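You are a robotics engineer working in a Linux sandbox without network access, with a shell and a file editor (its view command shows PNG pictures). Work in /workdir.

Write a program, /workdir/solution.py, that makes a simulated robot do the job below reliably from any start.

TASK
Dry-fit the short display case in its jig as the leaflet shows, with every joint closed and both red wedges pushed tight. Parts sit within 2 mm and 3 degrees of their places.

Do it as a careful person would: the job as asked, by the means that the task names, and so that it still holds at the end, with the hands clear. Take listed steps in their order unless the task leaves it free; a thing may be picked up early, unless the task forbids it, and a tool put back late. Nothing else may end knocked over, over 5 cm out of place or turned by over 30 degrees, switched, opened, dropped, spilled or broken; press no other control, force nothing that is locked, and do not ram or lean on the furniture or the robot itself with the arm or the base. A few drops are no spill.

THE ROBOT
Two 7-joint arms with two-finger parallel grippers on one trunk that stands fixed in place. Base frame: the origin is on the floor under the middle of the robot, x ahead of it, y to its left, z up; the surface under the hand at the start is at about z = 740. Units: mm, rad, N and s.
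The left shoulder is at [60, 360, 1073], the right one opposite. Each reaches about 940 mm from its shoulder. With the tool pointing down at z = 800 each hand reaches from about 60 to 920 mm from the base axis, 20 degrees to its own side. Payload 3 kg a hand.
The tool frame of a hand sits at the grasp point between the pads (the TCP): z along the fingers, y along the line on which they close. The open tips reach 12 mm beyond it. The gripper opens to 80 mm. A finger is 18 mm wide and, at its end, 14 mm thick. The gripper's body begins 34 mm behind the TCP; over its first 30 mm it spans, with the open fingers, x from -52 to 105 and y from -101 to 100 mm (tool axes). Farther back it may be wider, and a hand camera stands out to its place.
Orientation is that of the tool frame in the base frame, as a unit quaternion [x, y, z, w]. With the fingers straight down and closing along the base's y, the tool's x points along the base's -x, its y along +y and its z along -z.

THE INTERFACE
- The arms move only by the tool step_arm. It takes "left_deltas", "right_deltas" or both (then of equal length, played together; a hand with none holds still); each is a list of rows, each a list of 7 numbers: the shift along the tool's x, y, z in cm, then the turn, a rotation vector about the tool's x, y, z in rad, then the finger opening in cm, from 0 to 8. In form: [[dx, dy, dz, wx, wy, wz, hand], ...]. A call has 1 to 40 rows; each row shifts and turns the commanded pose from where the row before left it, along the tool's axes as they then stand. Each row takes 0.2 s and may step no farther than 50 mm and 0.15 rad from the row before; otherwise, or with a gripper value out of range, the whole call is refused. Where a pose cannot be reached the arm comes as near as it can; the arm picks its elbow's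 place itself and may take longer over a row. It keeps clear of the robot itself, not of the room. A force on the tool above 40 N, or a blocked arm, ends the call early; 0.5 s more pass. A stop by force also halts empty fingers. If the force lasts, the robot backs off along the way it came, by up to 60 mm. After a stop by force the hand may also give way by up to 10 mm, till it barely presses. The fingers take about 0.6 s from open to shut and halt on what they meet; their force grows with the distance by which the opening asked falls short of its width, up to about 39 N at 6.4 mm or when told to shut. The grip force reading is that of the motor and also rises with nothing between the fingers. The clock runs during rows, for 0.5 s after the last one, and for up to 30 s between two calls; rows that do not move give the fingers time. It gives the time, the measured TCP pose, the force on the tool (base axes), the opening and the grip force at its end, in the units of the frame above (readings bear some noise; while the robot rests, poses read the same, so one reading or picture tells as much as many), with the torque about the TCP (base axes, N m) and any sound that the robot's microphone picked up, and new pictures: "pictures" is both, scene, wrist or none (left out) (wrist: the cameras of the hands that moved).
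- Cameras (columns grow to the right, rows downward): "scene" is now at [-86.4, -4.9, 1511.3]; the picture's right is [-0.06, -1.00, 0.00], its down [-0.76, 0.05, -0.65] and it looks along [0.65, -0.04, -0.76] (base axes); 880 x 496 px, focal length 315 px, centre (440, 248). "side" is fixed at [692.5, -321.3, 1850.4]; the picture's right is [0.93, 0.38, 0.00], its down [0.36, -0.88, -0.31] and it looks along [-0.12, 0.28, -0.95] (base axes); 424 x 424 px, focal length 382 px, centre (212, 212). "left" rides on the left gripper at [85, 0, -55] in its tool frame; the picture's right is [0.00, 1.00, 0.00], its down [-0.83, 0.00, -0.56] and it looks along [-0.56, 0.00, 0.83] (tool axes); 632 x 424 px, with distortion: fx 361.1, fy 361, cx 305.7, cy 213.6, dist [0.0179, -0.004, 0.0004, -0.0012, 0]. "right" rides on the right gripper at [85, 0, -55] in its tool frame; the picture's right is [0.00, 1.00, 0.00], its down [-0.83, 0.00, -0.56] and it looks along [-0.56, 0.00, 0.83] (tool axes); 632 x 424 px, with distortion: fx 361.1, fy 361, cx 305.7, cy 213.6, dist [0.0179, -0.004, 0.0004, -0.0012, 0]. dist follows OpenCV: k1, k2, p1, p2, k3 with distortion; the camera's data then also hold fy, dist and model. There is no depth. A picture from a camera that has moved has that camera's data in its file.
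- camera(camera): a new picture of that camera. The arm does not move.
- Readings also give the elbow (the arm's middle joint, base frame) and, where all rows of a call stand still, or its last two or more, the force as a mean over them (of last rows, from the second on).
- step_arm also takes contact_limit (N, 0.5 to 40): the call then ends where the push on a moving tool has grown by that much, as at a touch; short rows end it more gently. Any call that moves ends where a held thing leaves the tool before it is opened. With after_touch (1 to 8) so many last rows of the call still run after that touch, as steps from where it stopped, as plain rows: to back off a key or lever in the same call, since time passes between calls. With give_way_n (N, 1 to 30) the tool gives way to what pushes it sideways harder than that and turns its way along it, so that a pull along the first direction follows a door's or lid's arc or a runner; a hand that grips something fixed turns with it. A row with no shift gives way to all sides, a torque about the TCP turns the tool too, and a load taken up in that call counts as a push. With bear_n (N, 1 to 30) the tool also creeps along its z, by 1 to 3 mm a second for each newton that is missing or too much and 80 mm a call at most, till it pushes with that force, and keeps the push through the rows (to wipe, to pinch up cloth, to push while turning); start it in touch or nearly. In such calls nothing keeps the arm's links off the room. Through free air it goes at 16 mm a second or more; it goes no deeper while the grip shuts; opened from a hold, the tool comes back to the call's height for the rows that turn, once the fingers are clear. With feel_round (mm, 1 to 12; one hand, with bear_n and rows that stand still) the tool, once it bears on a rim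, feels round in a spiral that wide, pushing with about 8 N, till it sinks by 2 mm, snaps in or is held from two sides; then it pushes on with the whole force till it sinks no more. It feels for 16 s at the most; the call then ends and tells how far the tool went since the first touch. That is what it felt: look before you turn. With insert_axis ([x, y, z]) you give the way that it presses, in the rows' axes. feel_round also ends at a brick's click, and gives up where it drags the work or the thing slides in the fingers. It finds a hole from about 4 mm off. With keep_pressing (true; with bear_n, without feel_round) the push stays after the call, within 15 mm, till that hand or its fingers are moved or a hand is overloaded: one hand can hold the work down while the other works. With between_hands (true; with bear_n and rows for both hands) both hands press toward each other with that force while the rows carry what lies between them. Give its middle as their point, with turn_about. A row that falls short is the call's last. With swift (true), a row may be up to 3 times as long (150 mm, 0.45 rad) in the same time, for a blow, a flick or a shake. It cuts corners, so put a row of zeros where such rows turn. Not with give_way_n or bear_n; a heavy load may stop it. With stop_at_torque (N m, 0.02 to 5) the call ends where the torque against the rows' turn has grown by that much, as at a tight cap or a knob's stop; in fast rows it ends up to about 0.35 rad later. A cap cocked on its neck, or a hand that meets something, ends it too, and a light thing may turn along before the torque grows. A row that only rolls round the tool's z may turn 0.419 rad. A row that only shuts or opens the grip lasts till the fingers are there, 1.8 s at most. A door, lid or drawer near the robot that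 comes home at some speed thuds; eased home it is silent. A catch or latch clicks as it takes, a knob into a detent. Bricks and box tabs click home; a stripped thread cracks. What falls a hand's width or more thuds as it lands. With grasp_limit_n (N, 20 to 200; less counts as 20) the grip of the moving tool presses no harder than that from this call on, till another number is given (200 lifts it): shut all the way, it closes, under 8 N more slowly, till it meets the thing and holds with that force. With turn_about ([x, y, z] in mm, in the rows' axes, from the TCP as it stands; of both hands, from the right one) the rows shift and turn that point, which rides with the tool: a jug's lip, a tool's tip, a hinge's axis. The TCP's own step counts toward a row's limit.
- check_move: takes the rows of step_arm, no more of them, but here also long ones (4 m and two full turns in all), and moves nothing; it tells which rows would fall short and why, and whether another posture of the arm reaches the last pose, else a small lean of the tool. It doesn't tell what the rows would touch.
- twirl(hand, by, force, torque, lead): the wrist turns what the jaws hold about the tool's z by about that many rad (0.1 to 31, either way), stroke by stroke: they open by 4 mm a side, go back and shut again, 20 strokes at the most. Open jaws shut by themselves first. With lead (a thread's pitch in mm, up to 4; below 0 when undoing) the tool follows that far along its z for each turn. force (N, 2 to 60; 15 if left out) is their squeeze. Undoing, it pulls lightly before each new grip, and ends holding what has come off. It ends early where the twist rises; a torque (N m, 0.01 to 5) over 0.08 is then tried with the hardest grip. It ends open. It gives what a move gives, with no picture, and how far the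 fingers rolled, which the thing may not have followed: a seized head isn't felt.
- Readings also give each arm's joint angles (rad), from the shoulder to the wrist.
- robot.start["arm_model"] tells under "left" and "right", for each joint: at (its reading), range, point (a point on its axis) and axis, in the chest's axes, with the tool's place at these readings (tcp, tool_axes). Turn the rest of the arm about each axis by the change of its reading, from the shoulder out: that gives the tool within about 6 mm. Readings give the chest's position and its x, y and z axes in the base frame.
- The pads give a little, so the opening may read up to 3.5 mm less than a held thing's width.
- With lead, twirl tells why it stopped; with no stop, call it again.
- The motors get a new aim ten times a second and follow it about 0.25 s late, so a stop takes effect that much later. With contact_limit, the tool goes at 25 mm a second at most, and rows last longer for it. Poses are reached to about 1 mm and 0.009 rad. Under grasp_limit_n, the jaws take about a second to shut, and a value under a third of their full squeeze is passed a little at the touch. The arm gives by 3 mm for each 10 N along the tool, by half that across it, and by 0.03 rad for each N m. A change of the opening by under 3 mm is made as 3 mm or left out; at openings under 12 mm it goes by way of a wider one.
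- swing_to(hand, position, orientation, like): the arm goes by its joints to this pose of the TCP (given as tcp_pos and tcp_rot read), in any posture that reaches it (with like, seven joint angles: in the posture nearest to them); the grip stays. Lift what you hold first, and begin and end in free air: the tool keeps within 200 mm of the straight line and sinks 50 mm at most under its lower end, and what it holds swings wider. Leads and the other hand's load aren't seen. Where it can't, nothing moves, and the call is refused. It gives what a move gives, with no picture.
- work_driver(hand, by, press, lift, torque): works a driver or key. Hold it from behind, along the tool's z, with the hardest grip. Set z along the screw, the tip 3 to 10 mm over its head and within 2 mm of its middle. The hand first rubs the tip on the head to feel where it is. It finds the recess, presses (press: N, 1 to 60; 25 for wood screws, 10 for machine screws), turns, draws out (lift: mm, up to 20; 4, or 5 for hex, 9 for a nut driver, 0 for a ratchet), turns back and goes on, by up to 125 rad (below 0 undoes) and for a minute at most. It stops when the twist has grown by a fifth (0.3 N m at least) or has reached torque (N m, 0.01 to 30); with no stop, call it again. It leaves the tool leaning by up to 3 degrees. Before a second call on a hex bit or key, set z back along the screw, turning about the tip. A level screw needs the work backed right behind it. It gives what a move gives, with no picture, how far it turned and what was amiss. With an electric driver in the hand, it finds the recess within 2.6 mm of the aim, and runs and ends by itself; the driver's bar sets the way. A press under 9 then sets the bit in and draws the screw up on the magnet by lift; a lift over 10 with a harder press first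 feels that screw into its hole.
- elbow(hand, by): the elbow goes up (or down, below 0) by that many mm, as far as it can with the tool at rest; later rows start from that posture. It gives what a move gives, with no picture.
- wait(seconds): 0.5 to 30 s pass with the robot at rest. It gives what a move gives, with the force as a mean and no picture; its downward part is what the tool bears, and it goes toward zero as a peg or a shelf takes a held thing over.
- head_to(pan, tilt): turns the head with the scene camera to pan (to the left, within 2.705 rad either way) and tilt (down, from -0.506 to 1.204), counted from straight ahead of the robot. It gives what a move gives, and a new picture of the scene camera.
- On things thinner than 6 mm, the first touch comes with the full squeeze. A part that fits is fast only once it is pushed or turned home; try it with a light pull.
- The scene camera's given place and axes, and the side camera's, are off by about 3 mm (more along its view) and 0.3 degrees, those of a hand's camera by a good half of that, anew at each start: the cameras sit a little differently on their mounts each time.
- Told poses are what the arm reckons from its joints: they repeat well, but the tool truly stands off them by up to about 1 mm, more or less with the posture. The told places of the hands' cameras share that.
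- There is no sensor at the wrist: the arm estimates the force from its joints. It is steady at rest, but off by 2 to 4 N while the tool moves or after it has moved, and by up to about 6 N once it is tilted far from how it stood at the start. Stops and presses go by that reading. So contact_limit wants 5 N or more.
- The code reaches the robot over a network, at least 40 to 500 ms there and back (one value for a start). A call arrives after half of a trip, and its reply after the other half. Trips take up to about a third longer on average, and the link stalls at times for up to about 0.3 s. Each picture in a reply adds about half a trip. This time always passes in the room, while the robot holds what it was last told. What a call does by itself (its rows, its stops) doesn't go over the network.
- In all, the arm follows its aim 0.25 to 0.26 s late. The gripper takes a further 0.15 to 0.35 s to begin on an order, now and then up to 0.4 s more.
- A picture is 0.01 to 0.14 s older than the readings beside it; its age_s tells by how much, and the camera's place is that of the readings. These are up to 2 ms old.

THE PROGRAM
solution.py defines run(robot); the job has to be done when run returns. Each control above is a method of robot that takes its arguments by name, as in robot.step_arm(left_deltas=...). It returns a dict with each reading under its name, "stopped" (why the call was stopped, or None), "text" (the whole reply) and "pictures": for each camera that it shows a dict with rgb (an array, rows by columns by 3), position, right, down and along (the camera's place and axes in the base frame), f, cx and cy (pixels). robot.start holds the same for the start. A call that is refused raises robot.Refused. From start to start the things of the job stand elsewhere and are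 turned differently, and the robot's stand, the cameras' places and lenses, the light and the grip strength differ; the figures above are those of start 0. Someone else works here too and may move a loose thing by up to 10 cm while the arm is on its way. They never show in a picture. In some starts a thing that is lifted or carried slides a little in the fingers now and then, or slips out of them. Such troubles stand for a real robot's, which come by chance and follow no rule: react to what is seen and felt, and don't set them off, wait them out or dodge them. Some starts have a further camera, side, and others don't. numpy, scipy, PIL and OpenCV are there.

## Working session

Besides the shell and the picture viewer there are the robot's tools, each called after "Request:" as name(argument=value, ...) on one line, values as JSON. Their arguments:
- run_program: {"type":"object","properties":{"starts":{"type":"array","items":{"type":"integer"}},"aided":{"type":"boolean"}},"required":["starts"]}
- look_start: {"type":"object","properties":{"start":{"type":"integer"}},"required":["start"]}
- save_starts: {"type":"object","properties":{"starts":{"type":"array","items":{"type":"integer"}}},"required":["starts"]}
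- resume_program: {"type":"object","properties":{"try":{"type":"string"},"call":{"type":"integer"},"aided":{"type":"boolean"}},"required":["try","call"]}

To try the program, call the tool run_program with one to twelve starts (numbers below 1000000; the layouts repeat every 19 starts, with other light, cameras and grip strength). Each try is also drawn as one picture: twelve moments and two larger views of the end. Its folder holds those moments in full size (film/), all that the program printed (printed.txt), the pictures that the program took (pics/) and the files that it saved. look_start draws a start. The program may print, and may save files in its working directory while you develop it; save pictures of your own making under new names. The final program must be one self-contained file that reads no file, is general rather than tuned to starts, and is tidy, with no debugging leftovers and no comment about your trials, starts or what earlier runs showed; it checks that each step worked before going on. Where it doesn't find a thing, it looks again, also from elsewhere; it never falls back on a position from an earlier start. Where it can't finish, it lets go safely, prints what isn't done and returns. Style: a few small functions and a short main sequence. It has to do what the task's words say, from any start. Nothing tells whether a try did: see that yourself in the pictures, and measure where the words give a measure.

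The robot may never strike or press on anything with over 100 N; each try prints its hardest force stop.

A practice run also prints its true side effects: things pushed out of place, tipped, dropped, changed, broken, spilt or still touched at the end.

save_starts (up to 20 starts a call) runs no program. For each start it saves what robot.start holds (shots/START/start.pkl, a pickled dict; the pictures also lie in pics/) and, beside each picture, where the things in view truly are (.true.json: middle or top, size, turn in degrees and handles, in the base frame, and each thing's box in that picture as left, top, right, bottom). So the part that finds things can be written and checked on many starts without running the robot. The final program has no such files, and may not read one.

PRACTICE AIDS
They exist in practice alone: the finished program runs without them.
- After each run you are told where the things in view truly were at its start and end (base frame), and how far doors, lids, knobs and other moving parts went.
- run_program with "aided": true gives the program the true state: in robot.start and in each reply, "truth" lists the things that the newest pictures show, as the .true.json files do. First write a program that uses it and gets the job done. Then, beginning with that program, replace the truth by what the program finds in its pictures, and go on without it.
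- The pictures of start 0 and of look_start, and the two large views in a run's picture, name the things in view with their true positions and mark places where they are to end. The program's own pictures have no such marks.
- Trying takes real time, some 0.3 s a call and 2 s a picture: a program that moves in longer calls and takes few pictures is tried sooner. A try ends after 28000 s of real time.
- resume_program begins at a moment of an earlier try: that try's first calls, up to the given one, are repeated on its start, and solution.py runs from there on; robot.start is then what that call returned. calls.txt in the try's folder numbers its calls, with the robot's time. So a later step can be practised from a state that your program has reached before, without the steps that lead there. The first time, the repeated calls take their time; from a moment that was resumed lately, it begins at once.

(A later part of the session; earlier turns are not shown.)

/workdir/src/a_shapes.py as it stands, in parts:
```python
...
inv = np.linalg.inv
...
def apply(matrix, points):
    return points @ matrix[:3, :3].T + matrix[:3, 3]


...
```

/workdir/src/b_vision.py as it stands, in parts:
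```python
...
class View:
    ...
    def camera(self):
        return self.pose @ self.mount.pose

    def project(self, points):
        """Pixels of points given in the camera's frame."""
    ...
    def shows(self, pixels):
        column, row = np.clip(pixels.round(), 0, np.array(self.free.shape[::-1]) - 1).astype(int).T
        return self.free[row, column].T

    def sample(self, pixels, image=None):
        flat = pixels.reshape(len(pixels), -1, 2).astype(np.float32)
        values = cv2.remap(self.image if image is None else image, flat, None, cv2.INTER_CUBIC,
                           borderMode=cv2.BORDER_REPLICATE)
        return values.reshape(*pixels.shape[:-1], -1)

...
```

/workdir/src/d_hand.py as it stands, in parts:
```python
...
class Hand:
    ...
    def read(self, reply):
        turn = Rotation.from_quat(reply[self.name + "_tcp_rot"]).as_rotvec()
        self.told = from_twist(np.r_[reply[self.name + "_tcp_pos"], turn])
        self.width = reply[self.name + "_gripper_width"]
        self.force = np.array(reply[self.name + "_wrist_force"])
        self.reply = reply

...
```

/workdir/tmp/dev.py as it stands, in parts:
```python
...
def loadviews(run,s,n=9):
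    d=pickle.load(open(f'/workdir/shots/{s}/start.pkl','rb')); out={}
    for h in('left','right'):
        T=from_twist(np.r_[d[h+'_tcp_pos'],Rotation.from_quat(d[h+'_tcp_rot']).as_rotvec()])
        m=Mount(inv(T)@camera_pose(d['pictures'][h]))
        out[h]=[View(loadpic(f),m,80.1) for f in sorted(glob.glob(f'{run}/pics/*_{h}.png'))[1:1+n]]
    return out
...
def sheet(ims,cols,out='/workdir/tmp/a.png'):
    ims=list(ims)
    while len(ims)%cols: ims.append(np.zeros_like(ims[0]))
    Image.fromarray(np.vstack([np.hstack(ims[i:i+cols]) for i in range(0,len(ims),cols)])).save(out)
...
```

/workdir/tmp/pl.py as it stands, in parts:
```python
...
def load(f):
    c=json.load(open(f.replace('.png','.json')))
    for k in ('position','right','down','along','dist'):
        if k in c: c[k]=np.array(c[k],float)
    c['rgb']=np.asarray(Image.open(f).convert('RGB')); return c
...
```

View /workdir/tmp/a.png

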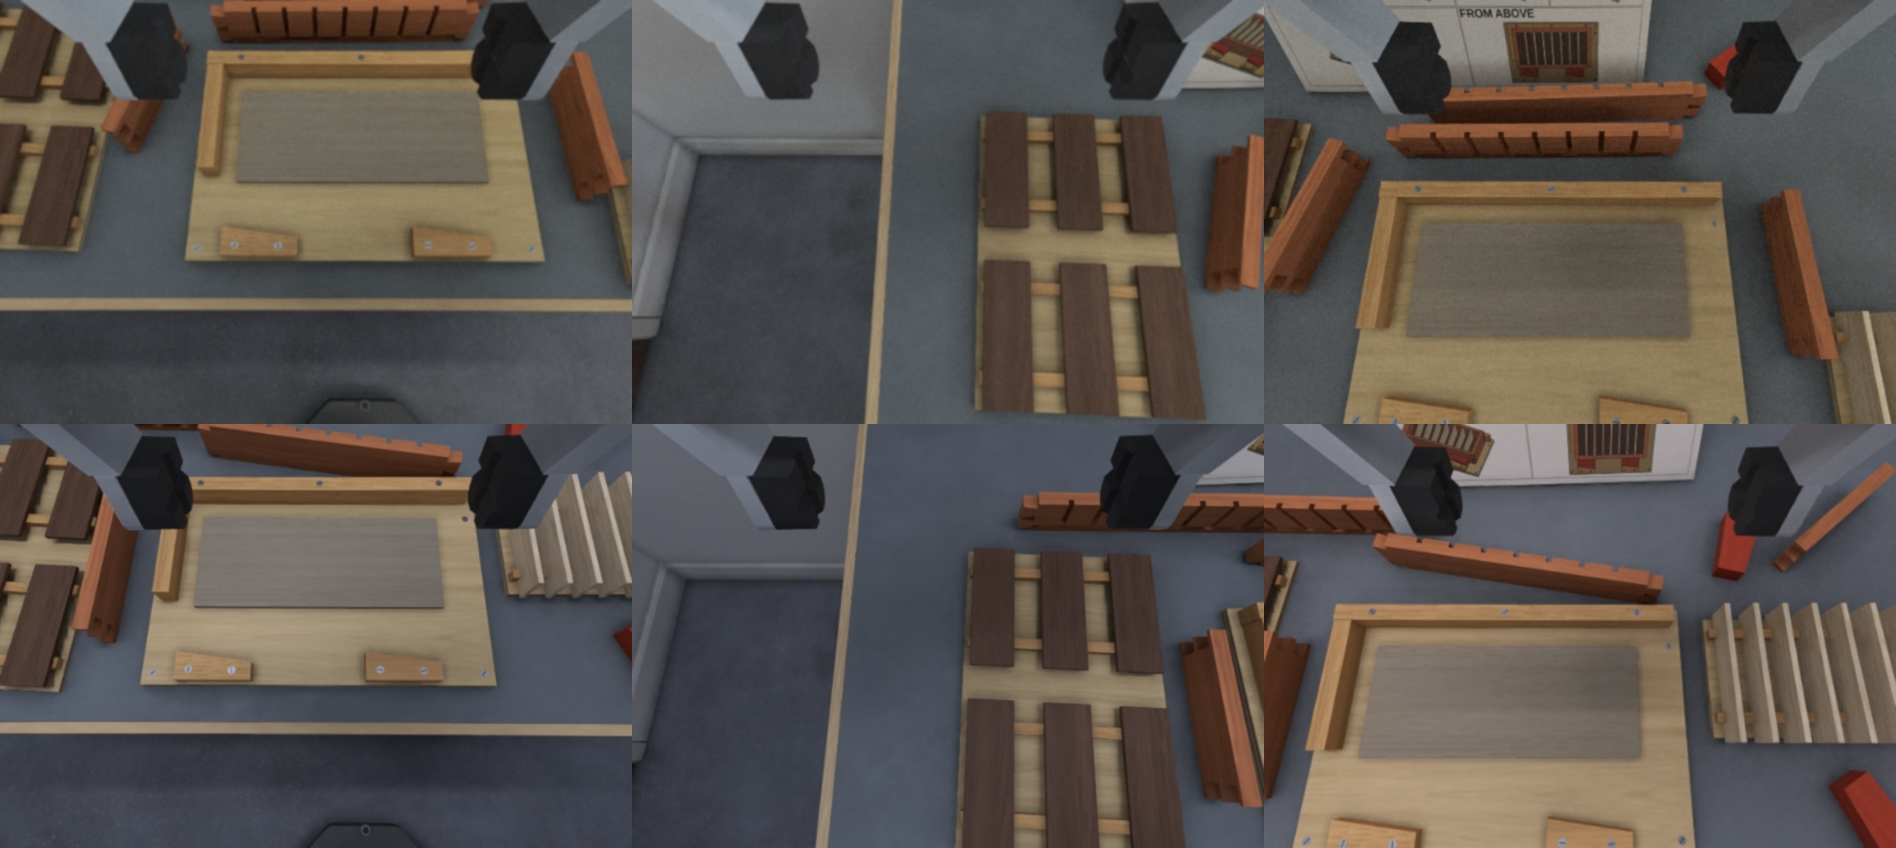

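```bash
cd /workdir; ls; wc -l src/* tmp/*.py; nproc; free -g
```

```text
lib0.py
pics
runs
shots
solution.py
src
start0
tmp
  163 src/a_shapes.py
  154 src/b_vision.py
   71 src/d_hand.py
   13 src/x_survey.py
   34 src/x_test.py
   41 tmp/bundle.py
   33 tmp/dev.py
   65 tmp/geo.py
   49 tmp/meas.py
   13 tmp/mont.py
   13 tmp/pl.py
  649 total
2
               total        used        free      shared  buff/cache   available
Mem:               3           0           3           0           0           3
Swap:              0           0           0
```

```bash
cd /workdir; cat src/a_shapes.py src/b_vision.py
```

```text
"""Dry-fit the short display case in its jig, in the order of the leaflet.

Lengths are in mm, angles in rad, and poses are 4 x 4 matrices in the base frame. Every part has
its length along its own x, is gripped across its y, and has its origin in the middle of its foot.
"""
import cv2
import numpy as np
from scipy.spatial.transform import Rotation

inv = np.linalg.inv
norm = np.linalg.norm
QUARTER = np.pi / 2


class Trouble(Exception):
    """A step did not work out."""


# ---------------------------------------------------------------- poses and solids

def pose(x=0.0, y=0.0, z=0.0, yaw=0.0, pitch=0.0, roll=0.0):
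    matrix = np.eye(4)
    matrix[:3, :3] = Rotation.from_euler("xyz", [roll, pitch, yaw]).as_matrix()
    matrix[:3, 3] = x, y, z
    return matrix


def from_twist(twist):
    matrix = pose(*twist[:3])
    matrix[:3, :3] = Rotation.from_rotvec(twist[3:]).as_matrix()
    return matrix


def to_twist(matrix):
    return np.r_[matrix[:3, 3], Rotation.from_matrix(matrix[:3, :3]).as_rotvec()]


def apply(matrix, points):
    return points @ matrix[:3, :3].T + matrix[:3, 3]


def yaw_of(matrix):
    return np.arctan2(-matrix[0, 1], matrix[1, 1])


def wrap(angle):
    return (angle + np.pi) % (2 * np.pi) - np.pi


FACES = np.array([(0, 3, 2, 1), (4, 5, 6, 7), (0, 1, 5, 4), (1, 2, 6, 5), (2, 3, 7, 6), (3, 0, 4, 7)])
EDGES = [(0, 1), (1, 2), (2, 3), (3, 0), (4, 5), (5, 6), (6, 7), (7, 4), (0, 4), (1, 5), (2, 6), (3, 7)]


def prism(outline, low, high, order=(0, 1, 2)):
    """The eight corners of a four-sided prism; order deals its coordinates out to x, y and z."""
    return np.array([[*corner, level] for level in (low, high) for corner in outline], float)[:, order]


def box(x0, x1, y0, y1, z0, z1):
    return prism([(x0, y0), (x1, y0), (x1, y1), (x0, y1)], z0, z1)


def planes(solids):
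    """Outward normals and offsets of the faces of convex solids."""
    corners = solids[:, FACES]
    normals = np.cross(corners[:, :, 2] - corners[:, :, 0], corners[:, :, 3] - corners[:, :, 1])
    normals /= norm(normals, axis=-1, keepdims=True)
    middles = corners.mean(2)
    normals *= np.sign(((middles - solids.mean(1)[:, None]) * normals).sum(-1))[..., None]
    return normals, (normals * middles).sum(-1)


def clearance(points, solids):
    """For each point, about how far it lies outside the nearest solid."""
    normals, offsets = planes(solids)
    return (np.tensordot(points, normals, (1, 2)) - offsets).max(-1).min(-1)


def hidden(points, eye, solids):
    """Which points the solids hide from the eye."""
    normals, offsets = planes(solids)
    start = (np.tensordot(points, normals, (1, 2)) - offsets + 0.15).astype(np.float32)
    end = (normals @ eye - offsets + 0.15).astype(np.float32)
    crossing = start / np.where(start == end, 1e-6, start - end)
    enters = np.where(start > 0, np.where(end > 0, 2, crossing), 0).max(-1)
    leaves = np.where((start <= 0) & (end > 0), crossing, 1).min(-1)
    return (enters < leaves).any(-1)


class Shape:
    """A rigid shape made of convex solids, with points and directions sampled along its edges."""

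    def __init__(self, solids):
        self.solids = np.array(solids)
        self.low, self.high = self.solids.min((0, 1)), self.solids.max((0, 1))
        points, directions = [], []
        for solid in self.solids:
            for a, b in EDGES:
                span = solid[b] - solid[a]
                count = max(2, int(norm(span) / (2 if norm(span) < 60 else 4)))
                points += [solid[a] + span * (k + 0.5) / count for k in range(count)]
                directions += [span / norm(span)] * count
        points, directions = np.array(points), np.array(directions)
        u = np.cross(directions, np.where(abs(directions[:, 2:]) > 0.7, [1, 0, 0], [0, 0, 1]))
        v = np.cross(directions, u)
        filled = sum(clearance(points + 0.15 * (a * u + b * v), self.solids) < 0
                     for a in (-1, 1) for b in (-1, 1))
        self.points, self.directions = points[filled % 2 == 1], directions[filled % 2 == 1]


# ---------------------------------------------------------------- the kit

HOUSINGS = 36.0 * np.arange(-3, 4)


def jig_solids():
    """Plate, far fence, left fence, pad and wedge blocks; the origin is under the case's middle."""
    blocks = [prism([(-141.8, y - 39.8), (-122.2, y - 39.8), (-111.3, y + 39.8), (-141.8, y + 39.8)], 0, 13.7)
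              for y in (110, -90)]
    return [box(-144.8, 99.2, -189.9, 189.9, -12, 0), box(80.6, 98.3, -179.8, 179.8, 0, 27.6),
            box(-49.6, 80.6, 160.6, 178.5, 0, 27.6), box(-57.8, 57.8, -140.7, 140.7, 0, 6)] + blocks


def side_solids():
    """A side, with its groove and its housings toward -y."""
    walls = np.r_[-144, np.add.outer(HOUSINGS, [-3.1, 3.1]).ravel(), 144].reshape(-1, 2)
    tails = [(-144, -160, 7.2, 4.8, 24.0, 21.5), (-144, -160, 30.4, 27.9, 47.0, 44.5),
             (144, 160, 7.2, 4.8, 47.0, 44.5)]
    return ([box(-144, 144, -1.7, 8, 0, 52), box(-144, 144, -8, -1.7, 0, 5.5)]
            + [box(a, b, -8, -1.7, 12, 52) for a, b in walls]
            + [prism([(root, a), (tip, b), (tip, c), (root, d)], -8, 8, (0, 2, 1))
               for root, tip, a, b, c, d in tails])


def end_solids():
    """An end piece, with its inner face, where the pins are widest, toward -y."""
    pins = [(0, 0, 4.5, 6.9), (22, 24.5, 27.5, 30), (45.1, 47.5, 52, 52)]
    return [box(-64, 64, -8, 8, 0, 52)] + [
        prism([(-8, a), (8, b), (8, c), (-8, d)], x0, x1, (2, 0, 1))
        for x0, x1 in ((-80, -64), (64, 80)) for a, b, c, d in pins]


SHAPES = {
    "jig": Shape(jig_solids()),
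    "side": Shape(side_solids()),
    "end": Shape(end_solids()),
    "board": Shape([box(-69.5, 69.5, -23.7, 23.7, 0.3, 5.2)]),
    "wedge": Shape([prism([(-39.9, -9.7), (39.9, -20.7), (39.9, 20.9), (-39.9, 20.9)], 0, 23.9)]),
    "divider": Shape([box(-69.45, 69.45, -2.87, 2.87, 0, 39.8)]),
}


class Body:
    """A thing of known shape. While a hand holds it, its pose counts from that hand's tool."""

    def __init__(self, kind, at):
        self.kind, self.shape, self.pose = kind, SHAPES[kind], at
        self.hand = None
        self.fitted = False

    def solids(self):
        return apply(self.pose, self.shape.solids)


# ---------------------------------------------------------------- pictures

def camera_pose(picture):
    axes = np.column_stack([picture["right"], picture["down"], picture["along"]])
    return from_twist(np.r_[picture["position"], Rotation.from_matrix(axes).as_rotvec()])


def finger_solids(opening):
    """Both fingers in the tool frame."""
    half = opening / 2
    return np.array([solid * [1, side, 1] for side in (-1, 1) for solid in (
        box(-9.5, 9.5, half, half + 14.5, -8, 12),
        prism([(half + 1, -8), (half + 16, -5), (half + 28, -36), (half + 1, -36)], -11, 11, (2, 0, 1)))])


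class Mount:
    """The pose of a hand's camera in the tool frame, as told and as found."""

    def __init__(self, told):
        self.told, self.pose = told, told.copy()


class View:
    """One picture of a hand's camera, with the pose that the tool had."""

    def __init__(self, picture, mount, opening):
        self.told = camera_pose(picture) @ inv(mount.told)
        self.pose = self.told.copy()
        self.mount = mount
        self.focal = np.array([picture["f"], picture.get("fy", picture["f"])])
        self.centre = np.array([picture["cx"], picture["cy"]])
        self.dist = picture.get("dist", np.zeros(5))
        self.image = cv2.GaussianBlur(np.asarray(picture["rgb"], np.float32), (0, 0), 0.6)
        self.free = self.clear_of_fingers(opening)

    def camera(self):
        return self.pose @ self.mount.pose

    def project(self, points):
        """Pixels of points given in the camera's frame."""
        x, y = np.moveaxis(points[..., :2] / np.maximum(points[..., 2:], 1), -1, 0)
        k1, k2, p1, p2, _ = self.dist
        r2 = np.minimum(x * x + y * y, 2)
        gain = 1 + k1 * r2 + k2 * r2 * r2
        bent = [x * gain + 2 * p1 * x * y + p2 * (r2 + 2 * x * x), y * gain + 2 * p2 * x * y + p1 * (r2 + 2 * y * y)]
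        return np.stack(bent, -1) * self.focal + self.centre

    def clear_of_fingers(self, opening):
        covered = np.zeros(self.image.shape[:2], np.uint8)
        for solid in apply(inv(self.mount.pose), finger_solids(opening)):
            cv2.fillConvexPoly(covered, cv2.convexHull(self.project(solid).round().astype(np.int32)), 1)
        covered[[0, -1]] = covered[:, [0, -1]] = 1
        return cv2.dilate(covered, np.ones((9, 9), np.uint8)) == 0

    def shows(self, pixels):
        column, row = np.clip(pixels.round(), 0, np.array(self.free.shape[::-1]) - 1).astype(int).T
        return self.free[row, column].T

    def sample(self, pixels, image=None):
        flat = pixels.reshape(len(pixels), -1, 2).astype(np.float32)
        values = cv2.remap(self.image if image is None else image, flat, None, cv2.INTER_CUBIC,
                           borderMode=cv2.BORDER_REPLICATE)
        return values.reshape(*pixels.shape[:-1], -1)

    def placed(self, body):
        """The pose of a body in the camera's frame."""
        return inv(self.mount.pose if body.hand else self.camera()) @ body.pose

    def visible(self, body, bodies, points):
        """Which of these points of the body the picture shows."""
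        local = apply(self.placed(body), points)
        seen = self.shows(self.project(local)) & (local[:, 2] > 20)
        for other in bodies:
            solids = apply(self.placed(other), other.shape.solids)
            outline, pixels = self.project(solids.reshape(-1, 3)), self.project(local)
            behind = seen & ((pixels > outline.min(0)) & (pixels < outline.max(0))).all(1)
            if solids[..., 2].min() < 20:
                behind = seen.copy()
            if behind.any():
                seen[behind] = ~hidden(local[behind], np.zeros(3), solids)
        return seen

    def edges(self, body, seen, reach):
        """For the seen edge points: where the picture has an edge across them, and how strong."""
        at = self.placed(body)
        points = body.shape.points[seen]
        pixels = self.project(apply(at, points))
        along = self.project(apply(at, points + body.shape.directions[seen])) - pixels
        along /= np.maximum(norm(along, axis=1, keepdims=True), 1e-6)
        across = along[:, ::-1] * [1, -1]
        steps = np.arange(-reach - 1, reach + 1.01, 0.5)
        strips = (pixels[:, None, None] + steps[:, None, None] * across[:, None, None]
                  + np.arange(-2, 3)[:, None] * along[:, None, None])
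        profile = np.log(self.sample(strips).mean(2).clip(0) + 25)
        slope = norm(profile[:, 2:] - profile[:, :-2], axis=-1)
        before, here, after = slope[:, :-2], slope[:, 1:-1], slope[:, 2:]
        merit = ((here >= before) & (here >= after)) * np.minimum(here, 0.15)
        best = np.arange(len(points)), (merit * np.exp(-0.5 * (steps[2:-2] / reach) ** 2)).argmax(1)
        bend = np.minimum(before[best] - 2 * here[best] + after[best], -1e-6)
        offset = steps[2:-2][best[1]] + np.clip(0.25 * (before[best] - after[best]) / bend, -0.25, 0.25)
        return across, offset, merit[best] / 0.15


def edge_terms(view, body, seen, reach):
    """Weighted pixel errors of a body's edges, and how they change with each pose they rest on."""
    across, offset, strength = view.edges(body, seen, reach)
    weight = np.sqrt(0.5 * strength * (strength > 0.3) / (1 + (3 * offset / reach) ** 2) ** 2)
    local = apply(view.placed(body), body.shape.points[seen])
    depth = local[:, 2:]
    pull = np.c_[across, -(across * local[:, :2]).sum(1, keepdims=True) / depth] * view.focal[0] / depth
    chain = {body: (inv(view.placed(body)), 1), view.mount: (np.eye(4), -1)}
    if not body.hand:
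        chain[view] = (view.mount.pose, -1)
    slopes = {}
    for owner, (frame, sign) in chain.items():
        force = pull @ frame[:3, :3].T
        slopes[owner] = sign * weight[:, None] * np.c_[force, np.cross(apply(frame, local), force)]
    return weight * offset, slopes


def fit(views, used, bodies, slack, reaches):
    """Move the poses named in slack (with their spreads) till the used bodies lie on the edges seen."""
    owners = list(slack)
    first = [owner.pose.copy() for owner in owners]
    firmness = 1 / np.concatenate([slack[owner] for owner in owners]) ** 2
    for stage, reach in enumerate(reaches):
        if stage % 3 == 0:
            pairs = [(view, body, view.visible(body, bodies, body.shape.points)) for view in views for body in used]
        moved = np.concatenate([to_twist(inv(at) @ owner.pose) for at, owner in zip(first, owners)])
        normal, right = np.diag(firmness), -firmness * moved
        for view, body, seen in pairs:
            if seen.sum() > 3:
                errors, slopes = edge_terms(view, body, seen, reach)
                rows = np.hstack([slopes.get(owner, np.zeros((len(errors), 6))) for owner in owners])
                normal, right = normal + rows.T @ rows, right + rows.T @ errors
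        for owner, step in zip(owners, np.linalg.solve(normal, right).reshape(-1, 6)):
            owner.pose = owner.pose @ from_twist(step)


def spread(xy, z, tilt, yaw):
    return np.array([xy, xy, z, tilt, tilt, yaw])


def support(views, body, bodies):
    """The share of a body's visible edges that the pictures bear out."""
    hits = []
    for view in views:
        seen = view.visible(body, bodies, body.shape.points)
        if seen.any():
            _, offset, strength = view.edges(body, seen, 2)
            hits += list((abs(offset) < 1) & (strength > 0.3))
    return np.mean(hits) if len(hits) > 15 else 0.0
```

```bash
cd /workdir; cat src/d_hand.py src/x_survey.py tmp/dev.py; ls runs; ls start0 start0/pics
```

```text
# ---------------------------------------------------------------- the hands

DOWN = np.diag([-1.0, 1.0, -1.0, 1.0])


def tool_pose(x, y, z, yaw=0.0, pitch=0.0):
    """Fingers down; with yaw 0 the camera is on the robot's side, and pitch makes it look steeper."""
    return pose(x, y, z, yaw, pitch) @ DOWN


class Hand:
    def __init__(self, robot, name):
        self.robot, self.name = robot, name
        self.side = 1 if name == "left" else -1
        self.shoulder = apply(pose(*robot.start["chest position"]), np.array(robot.start["arm_model"][name]["point"][0]))
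        self.drift = np.eye(4)
        self.opening = 80.0
        self.read(robot.start)
        self.aim = self.told.copy()
        self.mount = Mount(inv(self.told) @ camera_pose(robot.start["pictures"][name]))

    def read(self, reply):
        turn = Rotation.from_quat(reply[self.name + "_tcp_rot"]).as_rotvec()
        self.told = from_twist(np.r_[reply[self.name + "_tcp_pos"], turn])
        self.width = reply[self.name + "_gripper_width"]
        self.force = np.array(reply[self.name + "_wrist_force"])
        self.reply = reply

    def bearing(self, at):
        return np.arctan2(*(at[:3, 3] - self.shoulder)[1::-1])

    def roll(self, at):
        """How far the wrist's last joint is from the middle of its range with the tool at this pose."""
        return wrap(yaw_of(at) - self.bearing(at) + self.side * np.pi / 4)

    def rows(self, start, goal, step):
        """Rows from pose to pose, with the wrist rolling the way that its range allows."""
        turn = self.roll(goal) + self.bearing(goal) - self.roll(start) - self.bearing(start)
        tilt = to_twist(inv(pose(yaw=turn) @ start) @ goal)[3:]
        shift = goal[:3, 3] - start[:3, 3]
        count = int(np.ceil(max(norm(shift) / step, (abs(turn) + norm(tilt)) / 0.14, 1)))
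        path = []
        for share in np.linspace(0, 1, count + 1):
            at = pose(yaw=share * turn) @ start @ from_twist(np.r_[0, 0, 0, share * tilt])
            at[:3, 3] = start[:3, 3] + share * shift
            path.append(at)
        twists = [to_twist(inv(a) @ b) * [0.1, 0.1, 0.1, 1, 1, 1] for a, b in zip(path, path[1:])]
        return [[*map(float, twist), self.opening / 10] for twist in twists]

    def move(self, *goals, step=35.0, rest=0, **options):
        """Go through these poses; tells whether the arm got there without a stop."""
        goals = [self.drift @ goal for goal in goals] or [self.aim]
        rows = [row for a, b in zip([self.aim] + goals, goals) for row in self.rows(a, b, step)]
        rows += [[0.0] * 6 + [self.opening / 10]] * rest
        for first in range(0, len(rows), 40):
            self.read(self.robot.step_arm(**{self.name + "_deltas": rows[first:first + 40]}, **options))
            if self.reply["stopped"] or "out of reach" in self.reply["text"]:
                self.aim = self.told.copy()
                return False
        self.aim = goals[-1]
        return True

    def grip(self, opening):
        self.opening = float(opening)
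        self.move(rest=3)

    def look(self):
        reply = self.robot.camera(camera=self.name)
        return View(reply["pictures"][self.name], self.mount, self.width)


def run(robot):
    L,R=Hand(robot,'left'),Hand(robot,'right')
    R.move(tool_pose(380,-520,1120))
    for h,ys in ((L,(100,350,600)),(R,(-420,-190,20))):
        pts=[(500,y) for y in ys]+[(660,y) for y in ys[::-1]]
        for x,y in pts:
            ok=h.move(tool_pose(x,y,1060,0,0.3),rest=1,step=48); h.look()
            if not ok: print(h.name,x,y,'short')
        for p in (tool_pose(560,80,960,-h.side*QUARTER,0.35),tool_pose(500,80,900,0,0),tool_pose(560,80,960,0,0.6)):
            if not h.move(p,rest=1,step=48): print(h.name,p[:3,3],'short')
            h.look()
        h.move(tool_pose(380,h.side*520,1120),step=48)
import sys,json,glob,pickle,time,numpy as np,cv2
from PIL import Image
np.set_printoptions(precision=2,suppress=True,linewidth=170)
import os
for f in ('a_shapes','b_vision','c_find','d_hand'):
    if os.path.exists(f'/workdir/src/{f}.py'): exec(compile(open(f'/workdir/src/{f}.py').read(),f,'exec'))
def loadpic(f):
    c=json.load(open(f.replace('.png','.json')))
    for k in ('position','right','down','along','dist'):
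        if k in c: c[k]=np.array(c[k],float)
    c['rgb']=np.asarray(Image.open(f).convert('RGB')); return c
KIND={'grooved cherry side':('side',0),'cherry end piece':('end',-90),'red wedge':('wedge',0),'walnut back board':('board',90),'short maple divider':('divider',90)}
def truth(s):
    T=json.load(open(f'/workdir/shots/{s%19}/pics/000_scene.true.json'))['things']
    return [Body(KIND[t['name']][0],pose(*t['centre'][:2],t['foot_top_z'][0],np.radians(t['yaw']+KIND[t['name']][1]))) for t in T]
def loadviews(run,s,n=9):
    d=pickle.load(open(f'/workdir/shots/{s}/start.pkl','rb')); out={}
    for h in('left','right'):
        T=from_twist(np.r_[d[h+'_tcp_pos'],Rotation.from_quat(d[h+'_tcp_rot']).as_rotvec()])
        m=Mount(inv(T)@camera_pose(d['pictures'][h]))
        out[h]=[View(loadpic(f),m,80.1) for f in sorted(glob.glob(f'{run}/pics/*_{h}.png'))[1:1+n]]
    return out
def draw(view,bodies,sc=2,gamma=.75):
    im=cv2.resize(((view.image.clip(0,255)/255)**gamma*255).astype('uint8'),None,fx=sc,fy=sc,interpolation=cv2.INTER_CUBIC)
    for b in bodies:
        seen=view.visible(b,bodies,b.shape.points)
        for p in view.project(apply(view.placed(b),b.shape.points[seen])): cv2.circle(im,tuple(int(v) for v in ((p+.5)*sc-.5).round()),1 if sc>=2 else 0,(0,255,255),-1)
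    return im[::-1,::-1]
def sheet(ims,cols,out='/workdir/tmp/a.png'):
    ims=list(ims)
    while len(ims)%cols: ims.append(np.zeros_like(ims[0]))
    Image.fromarray(np.vstack([np.hstack(ims[i:i+cols]) for i in range(0,len(ims),cols)])).save(out)
STARTS=[1,2,3,5,6,7,9,12,14,15,16,17]
002_start0
003_start0
004_start0
005_start0
006_start1
006_start12
006_start14
006_start15
006_start16
006_start17
006_start2
006_start3
006_start5
006_start6
006_start7
006_start9
start0:
pics

start0/pics:
000_left.json
000_left.png
000_right.json
000_right.png
000_scene.json
000_scene.png
000_side.json
000_side.png
```

View /workdir/start0/pics/000_scene.png

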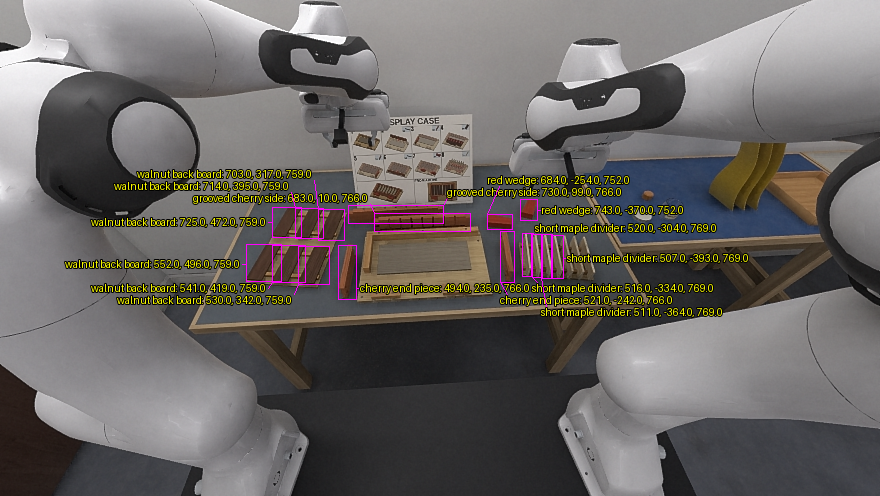

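```bash
cd /workdir; cat tmp/mont.py; python -c "
import json
print(json.dumps(json.load(open('shots/0/pics/000_scene.true.json')))[:1500])"; ls runs/006_start1 runs/006_start1/pics; cat runs/006_start1/calls.txt | head -8; ls shots/0 shots/0/pics pics
```

```text
import sys
from PIL import Image
# usage: mont.py out cols scale rot files...
out,cols,sc,rot=sys.argv[1],int(sys.argv[2]),float(sys.argv[3]),int(sys.argv[4]); fs=sys.argv[5:]
from PIL import ImageDraw
ims=[Image.open(f).convert('RGB').rotate(rot) for f in fs]
ims=[i.resize((int(i.width*sc),int(i.height*sc)),Image.LANCZOS) for i in ims]
w=max(i.width for i in ims); h=max(i.height for i in ims)
W=Image.new('RGB',(w*cols,h*((len(ims)+cols-1)//cols)))
for k,i in enumerate(ims):
    ImageDraw.Draw(i).text((3,3),fs[k].split('/')[-1],fill=(255,255,0))
    W.paste(i,((k%cols)*w,(k//cols)*h))
W.save(out)
{"time_s": 0.0, "things": [{"name": "grooved cherry side", "centre": [683.0, 10.0, 766.0], "size": [320.0, 16.0, 52.0], "yaw": -90.0, "tilt": 0, "foot_top_z": [740.0, 792.0], "box": [374, 213, 470, 231]}, {"name": "grooved cherry side", "centre": [730.0, 99.0, 766.0], "size": [320.0, 16.0, 52.0], "yaw": 91.0, "tilt": 0, "foot_top_z": [740.0, 792.0], "box": [348, 205, 443, 223]}, {"name": "cherry end piece", "centre": [494.0, 235.0, 766.0], "size": [16.0, 160.0, 52.0], "yaw": 88.0, "tilt": 0, "foot_top_z": [740.0, 792.0], "box": [338, 245, 356, 299]}, {"name": "red wedge", "centre": [684.0, -254.0, 752.0], "size": [80.0, 42.0, 24.0], "yaw": 79.0, "tilt": 0, "foot_top_z": [740.0, 764.0], "box": [487, 214, 512, 229]}, {"name": "cherry end piece", "centre": [521.0, -242.0, 766.0], "size": [16.0, 160.0, 52.0], "yaw": -95.0, "tilt": 0, "foot_top_z": [740.0, 792.0], "box": [500, 231, 514, 282]}, {"name": "red wedge", "centre":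 [743.0, -370.0, 752.0], "size": [80.0, 42.0, 24.0], "yaw": 157.0, "tilt": 0, "foot_top_z": [740.0, 764.0], "box": [520, 199, 537, 220]}, {"name": "walnut back board", "centre": [552.0, 496.0, 759.0], "size": [48.0, 139.0, 6.0], "yaw": -98.0, "tilt": 0, "foot_top_z": [756.0, 761.0], "box": [246, 244, 281, 281]}, {"name": "walnut back board", "centre": [541.0, 419.0, 759.0], "size": [48.0, 139.0, 6.0], "yaw": -98.0, "tilt": 0, "foot_top_z": [756.0, 761.0], "box": [272, 245, 305, 282]}, {"name": "walnut back board", "centre": [530.0, 342.0, 759.0], "size": [48.0,
runs/006_start1:
calls.txt
film
film.png
pics
printed.txt
solution.py

runs/006_start1/pics:
000_left.json
000_left.png
000_right.json
000_right.png
000_scene.json
000_scene.png
000_side.json
000_side.png
003_left.json
003_left.png
006_left.json
006_left.png
008_left.json
008_left.png
010_left.json
010_left.png
013_left.json
013_left.png
015_left.json
015_left.png
018_left.json
018_left.png
020_left.json
020_left.png
023_left.json
023_left.png
027_right.json
027_right.png
029_right.json
029_right.png
031_right.json
031_right.png
034_right.json
034_right.png
036_right.json
036_right.png
038_right.json
038_right.png
041_right.json
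041_right.png
043_right.json
043_right.png
046_right.json
046_right.png
1 2.9 s step_arm
2 4.6 s step_arm
3 4.8 s camera
4 7.2 s step_arm
5 7.4 s camera
6 9.8 s step_arm
7 10.0 s camera
8 11.8 s step_arm
pics:

shots/0:
pics
start.pkl

shots/0/pics:
000_left.json
000_left.png
000_left.true.json
000_right.json
000_right.png
000_right.true.json
000_scene.json
000_scene.png
000_scene.true.json
000_side.json
000_side.png
000_side.true.json
```

```bash
cd /workdir; python tmp/mont.py tmp/a.png 3 0.8 180 $(ls runs/006_start12/pics/*_left.png | sed -n 2,10p) $(ls runs/006_start12/pics/*_right.png | sed -n 2,7p)
```

```text
(no output)
```

View /workdir/tmp/a.png

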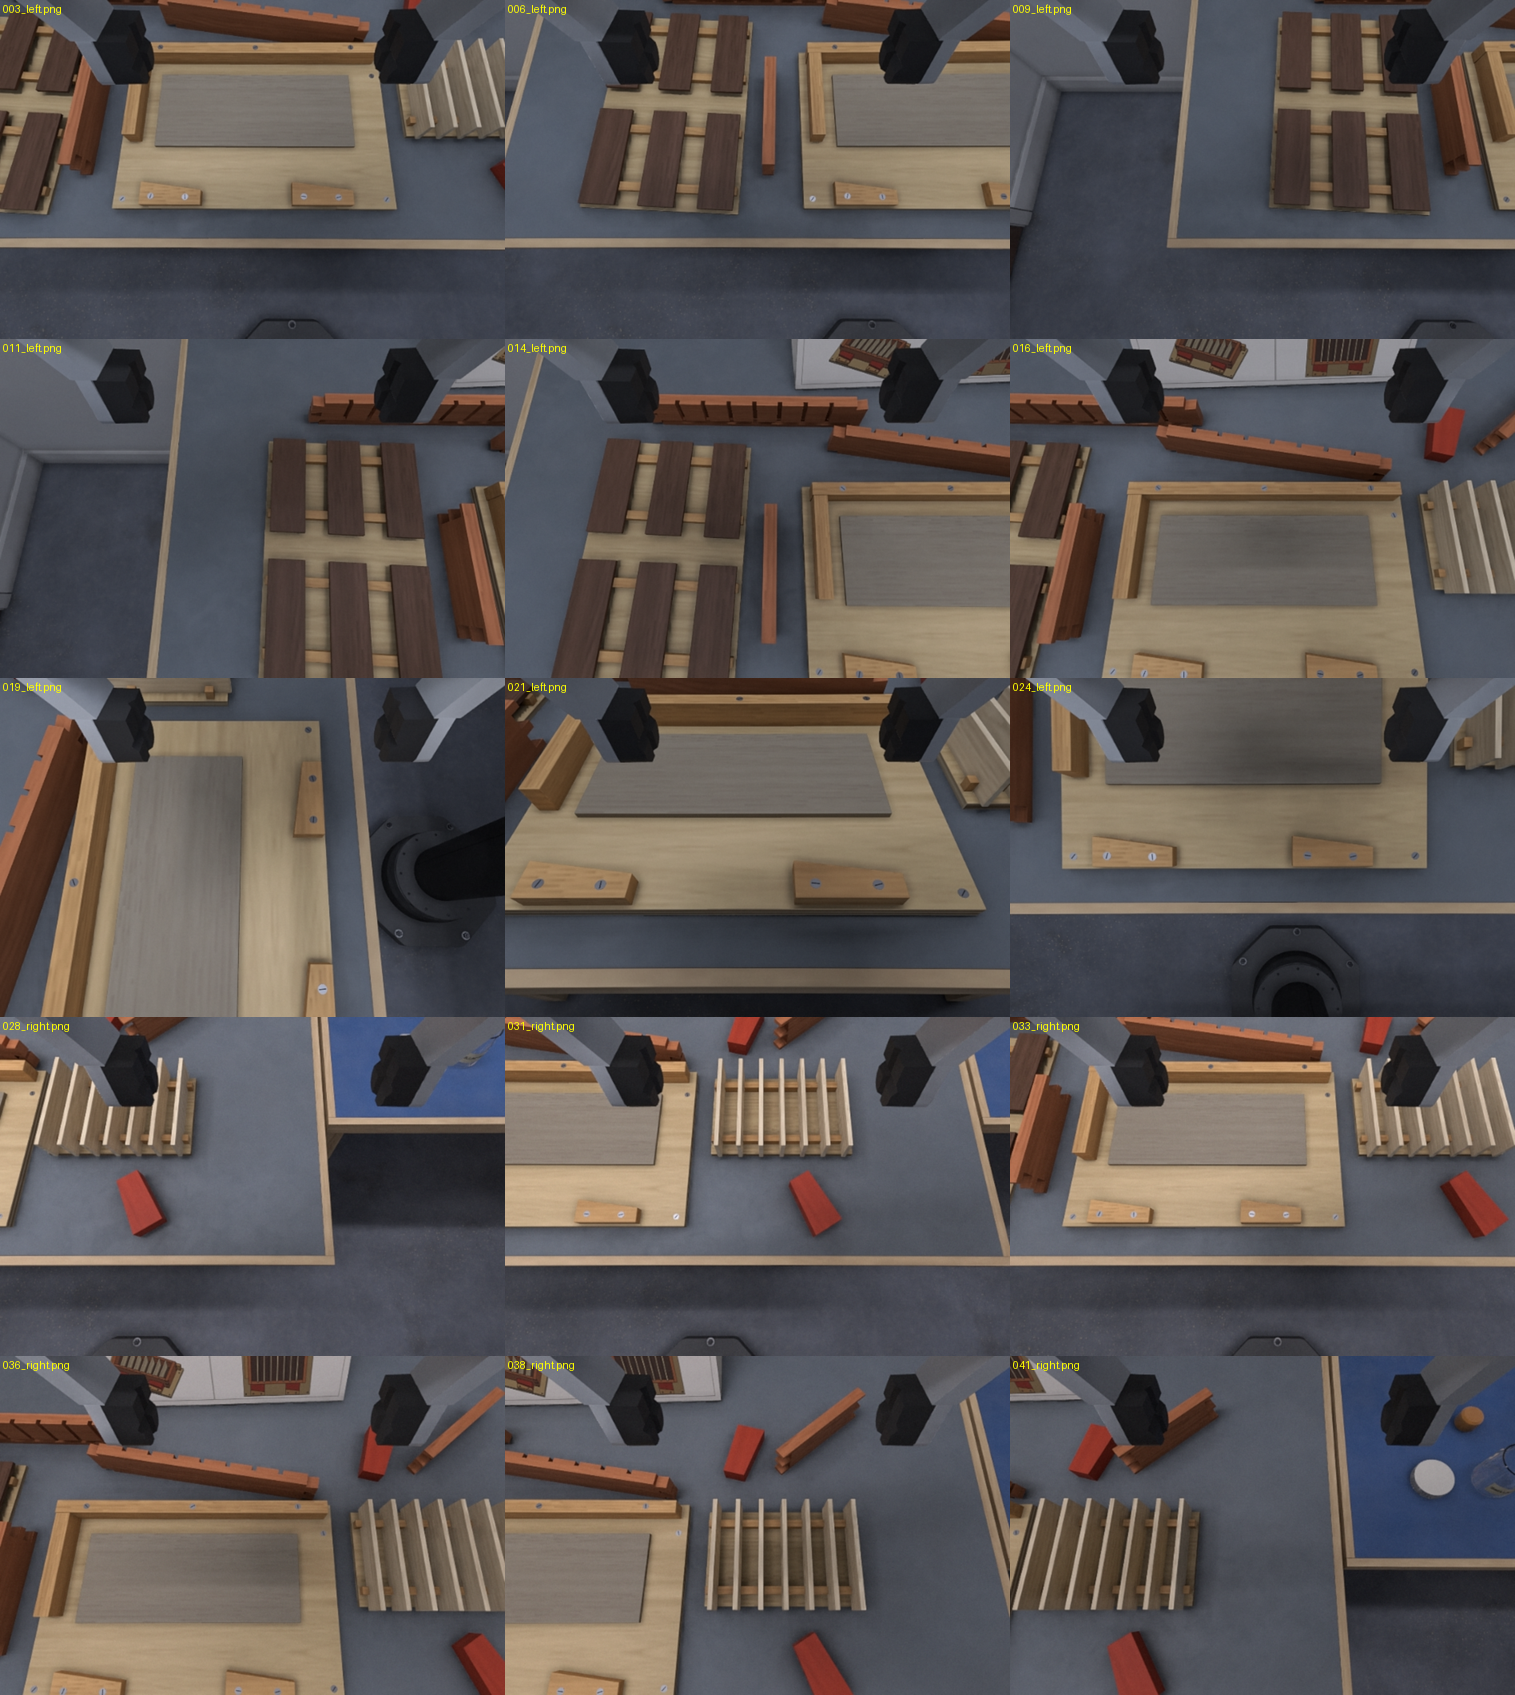

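```bash
cd /workdir; cat > tmp/col.py <<'E'
exec(open('/workdir/tmp/dev.py').read())
# rectified mosaics for a look
out=[]
for s in (12,1,7,15):
    V=loadviews(f'runs/006_start{s}',s,6)
    xs,ys=np.arange(1050,300,-2.),np.arange(850,-700,-2.)
    P=np.stack([*np.meshgrid(xs,ys,indexing='ij'),np.full((len(xs),len(ys)),740.)],-1)
    ims=[]
    for h in V:
        grey=np.median(np.concatenate([v.image[v.free][::7] for v in V[h]]),0)
        print(s,h,grey)
        for v in V[h]:
            px=v.project(apply(inv(v.camera()),P))
            im=v.sample(px)/grey*80
            im[~v.shows(px)]=np.nan; ims.append(im)
    out.append(np.nan_to_num(np.nanmedian(ims,0)).clip(0,255).astype('uint8'))
sheet(out,2)
E
python tmp/col.py 2>&1 | grep -v -i warn
```

```text
  out.append(np.nan_to_num(np.nanmedian(ims,0)).clip(0,255).astype('uint8'))
12 left [76.84 78.55 81.76]
12 right [85.73 85.33 91.72]
1 left [92.59 86.83 80.37]
1 right [97.47 95.38 93.79]
7 left [83.   84.64 85.65]
7 right [105.39 106.31 115.37]
15 left [76.51 75.59 75.84]
15 right [85.11 79.31 76.39]
```

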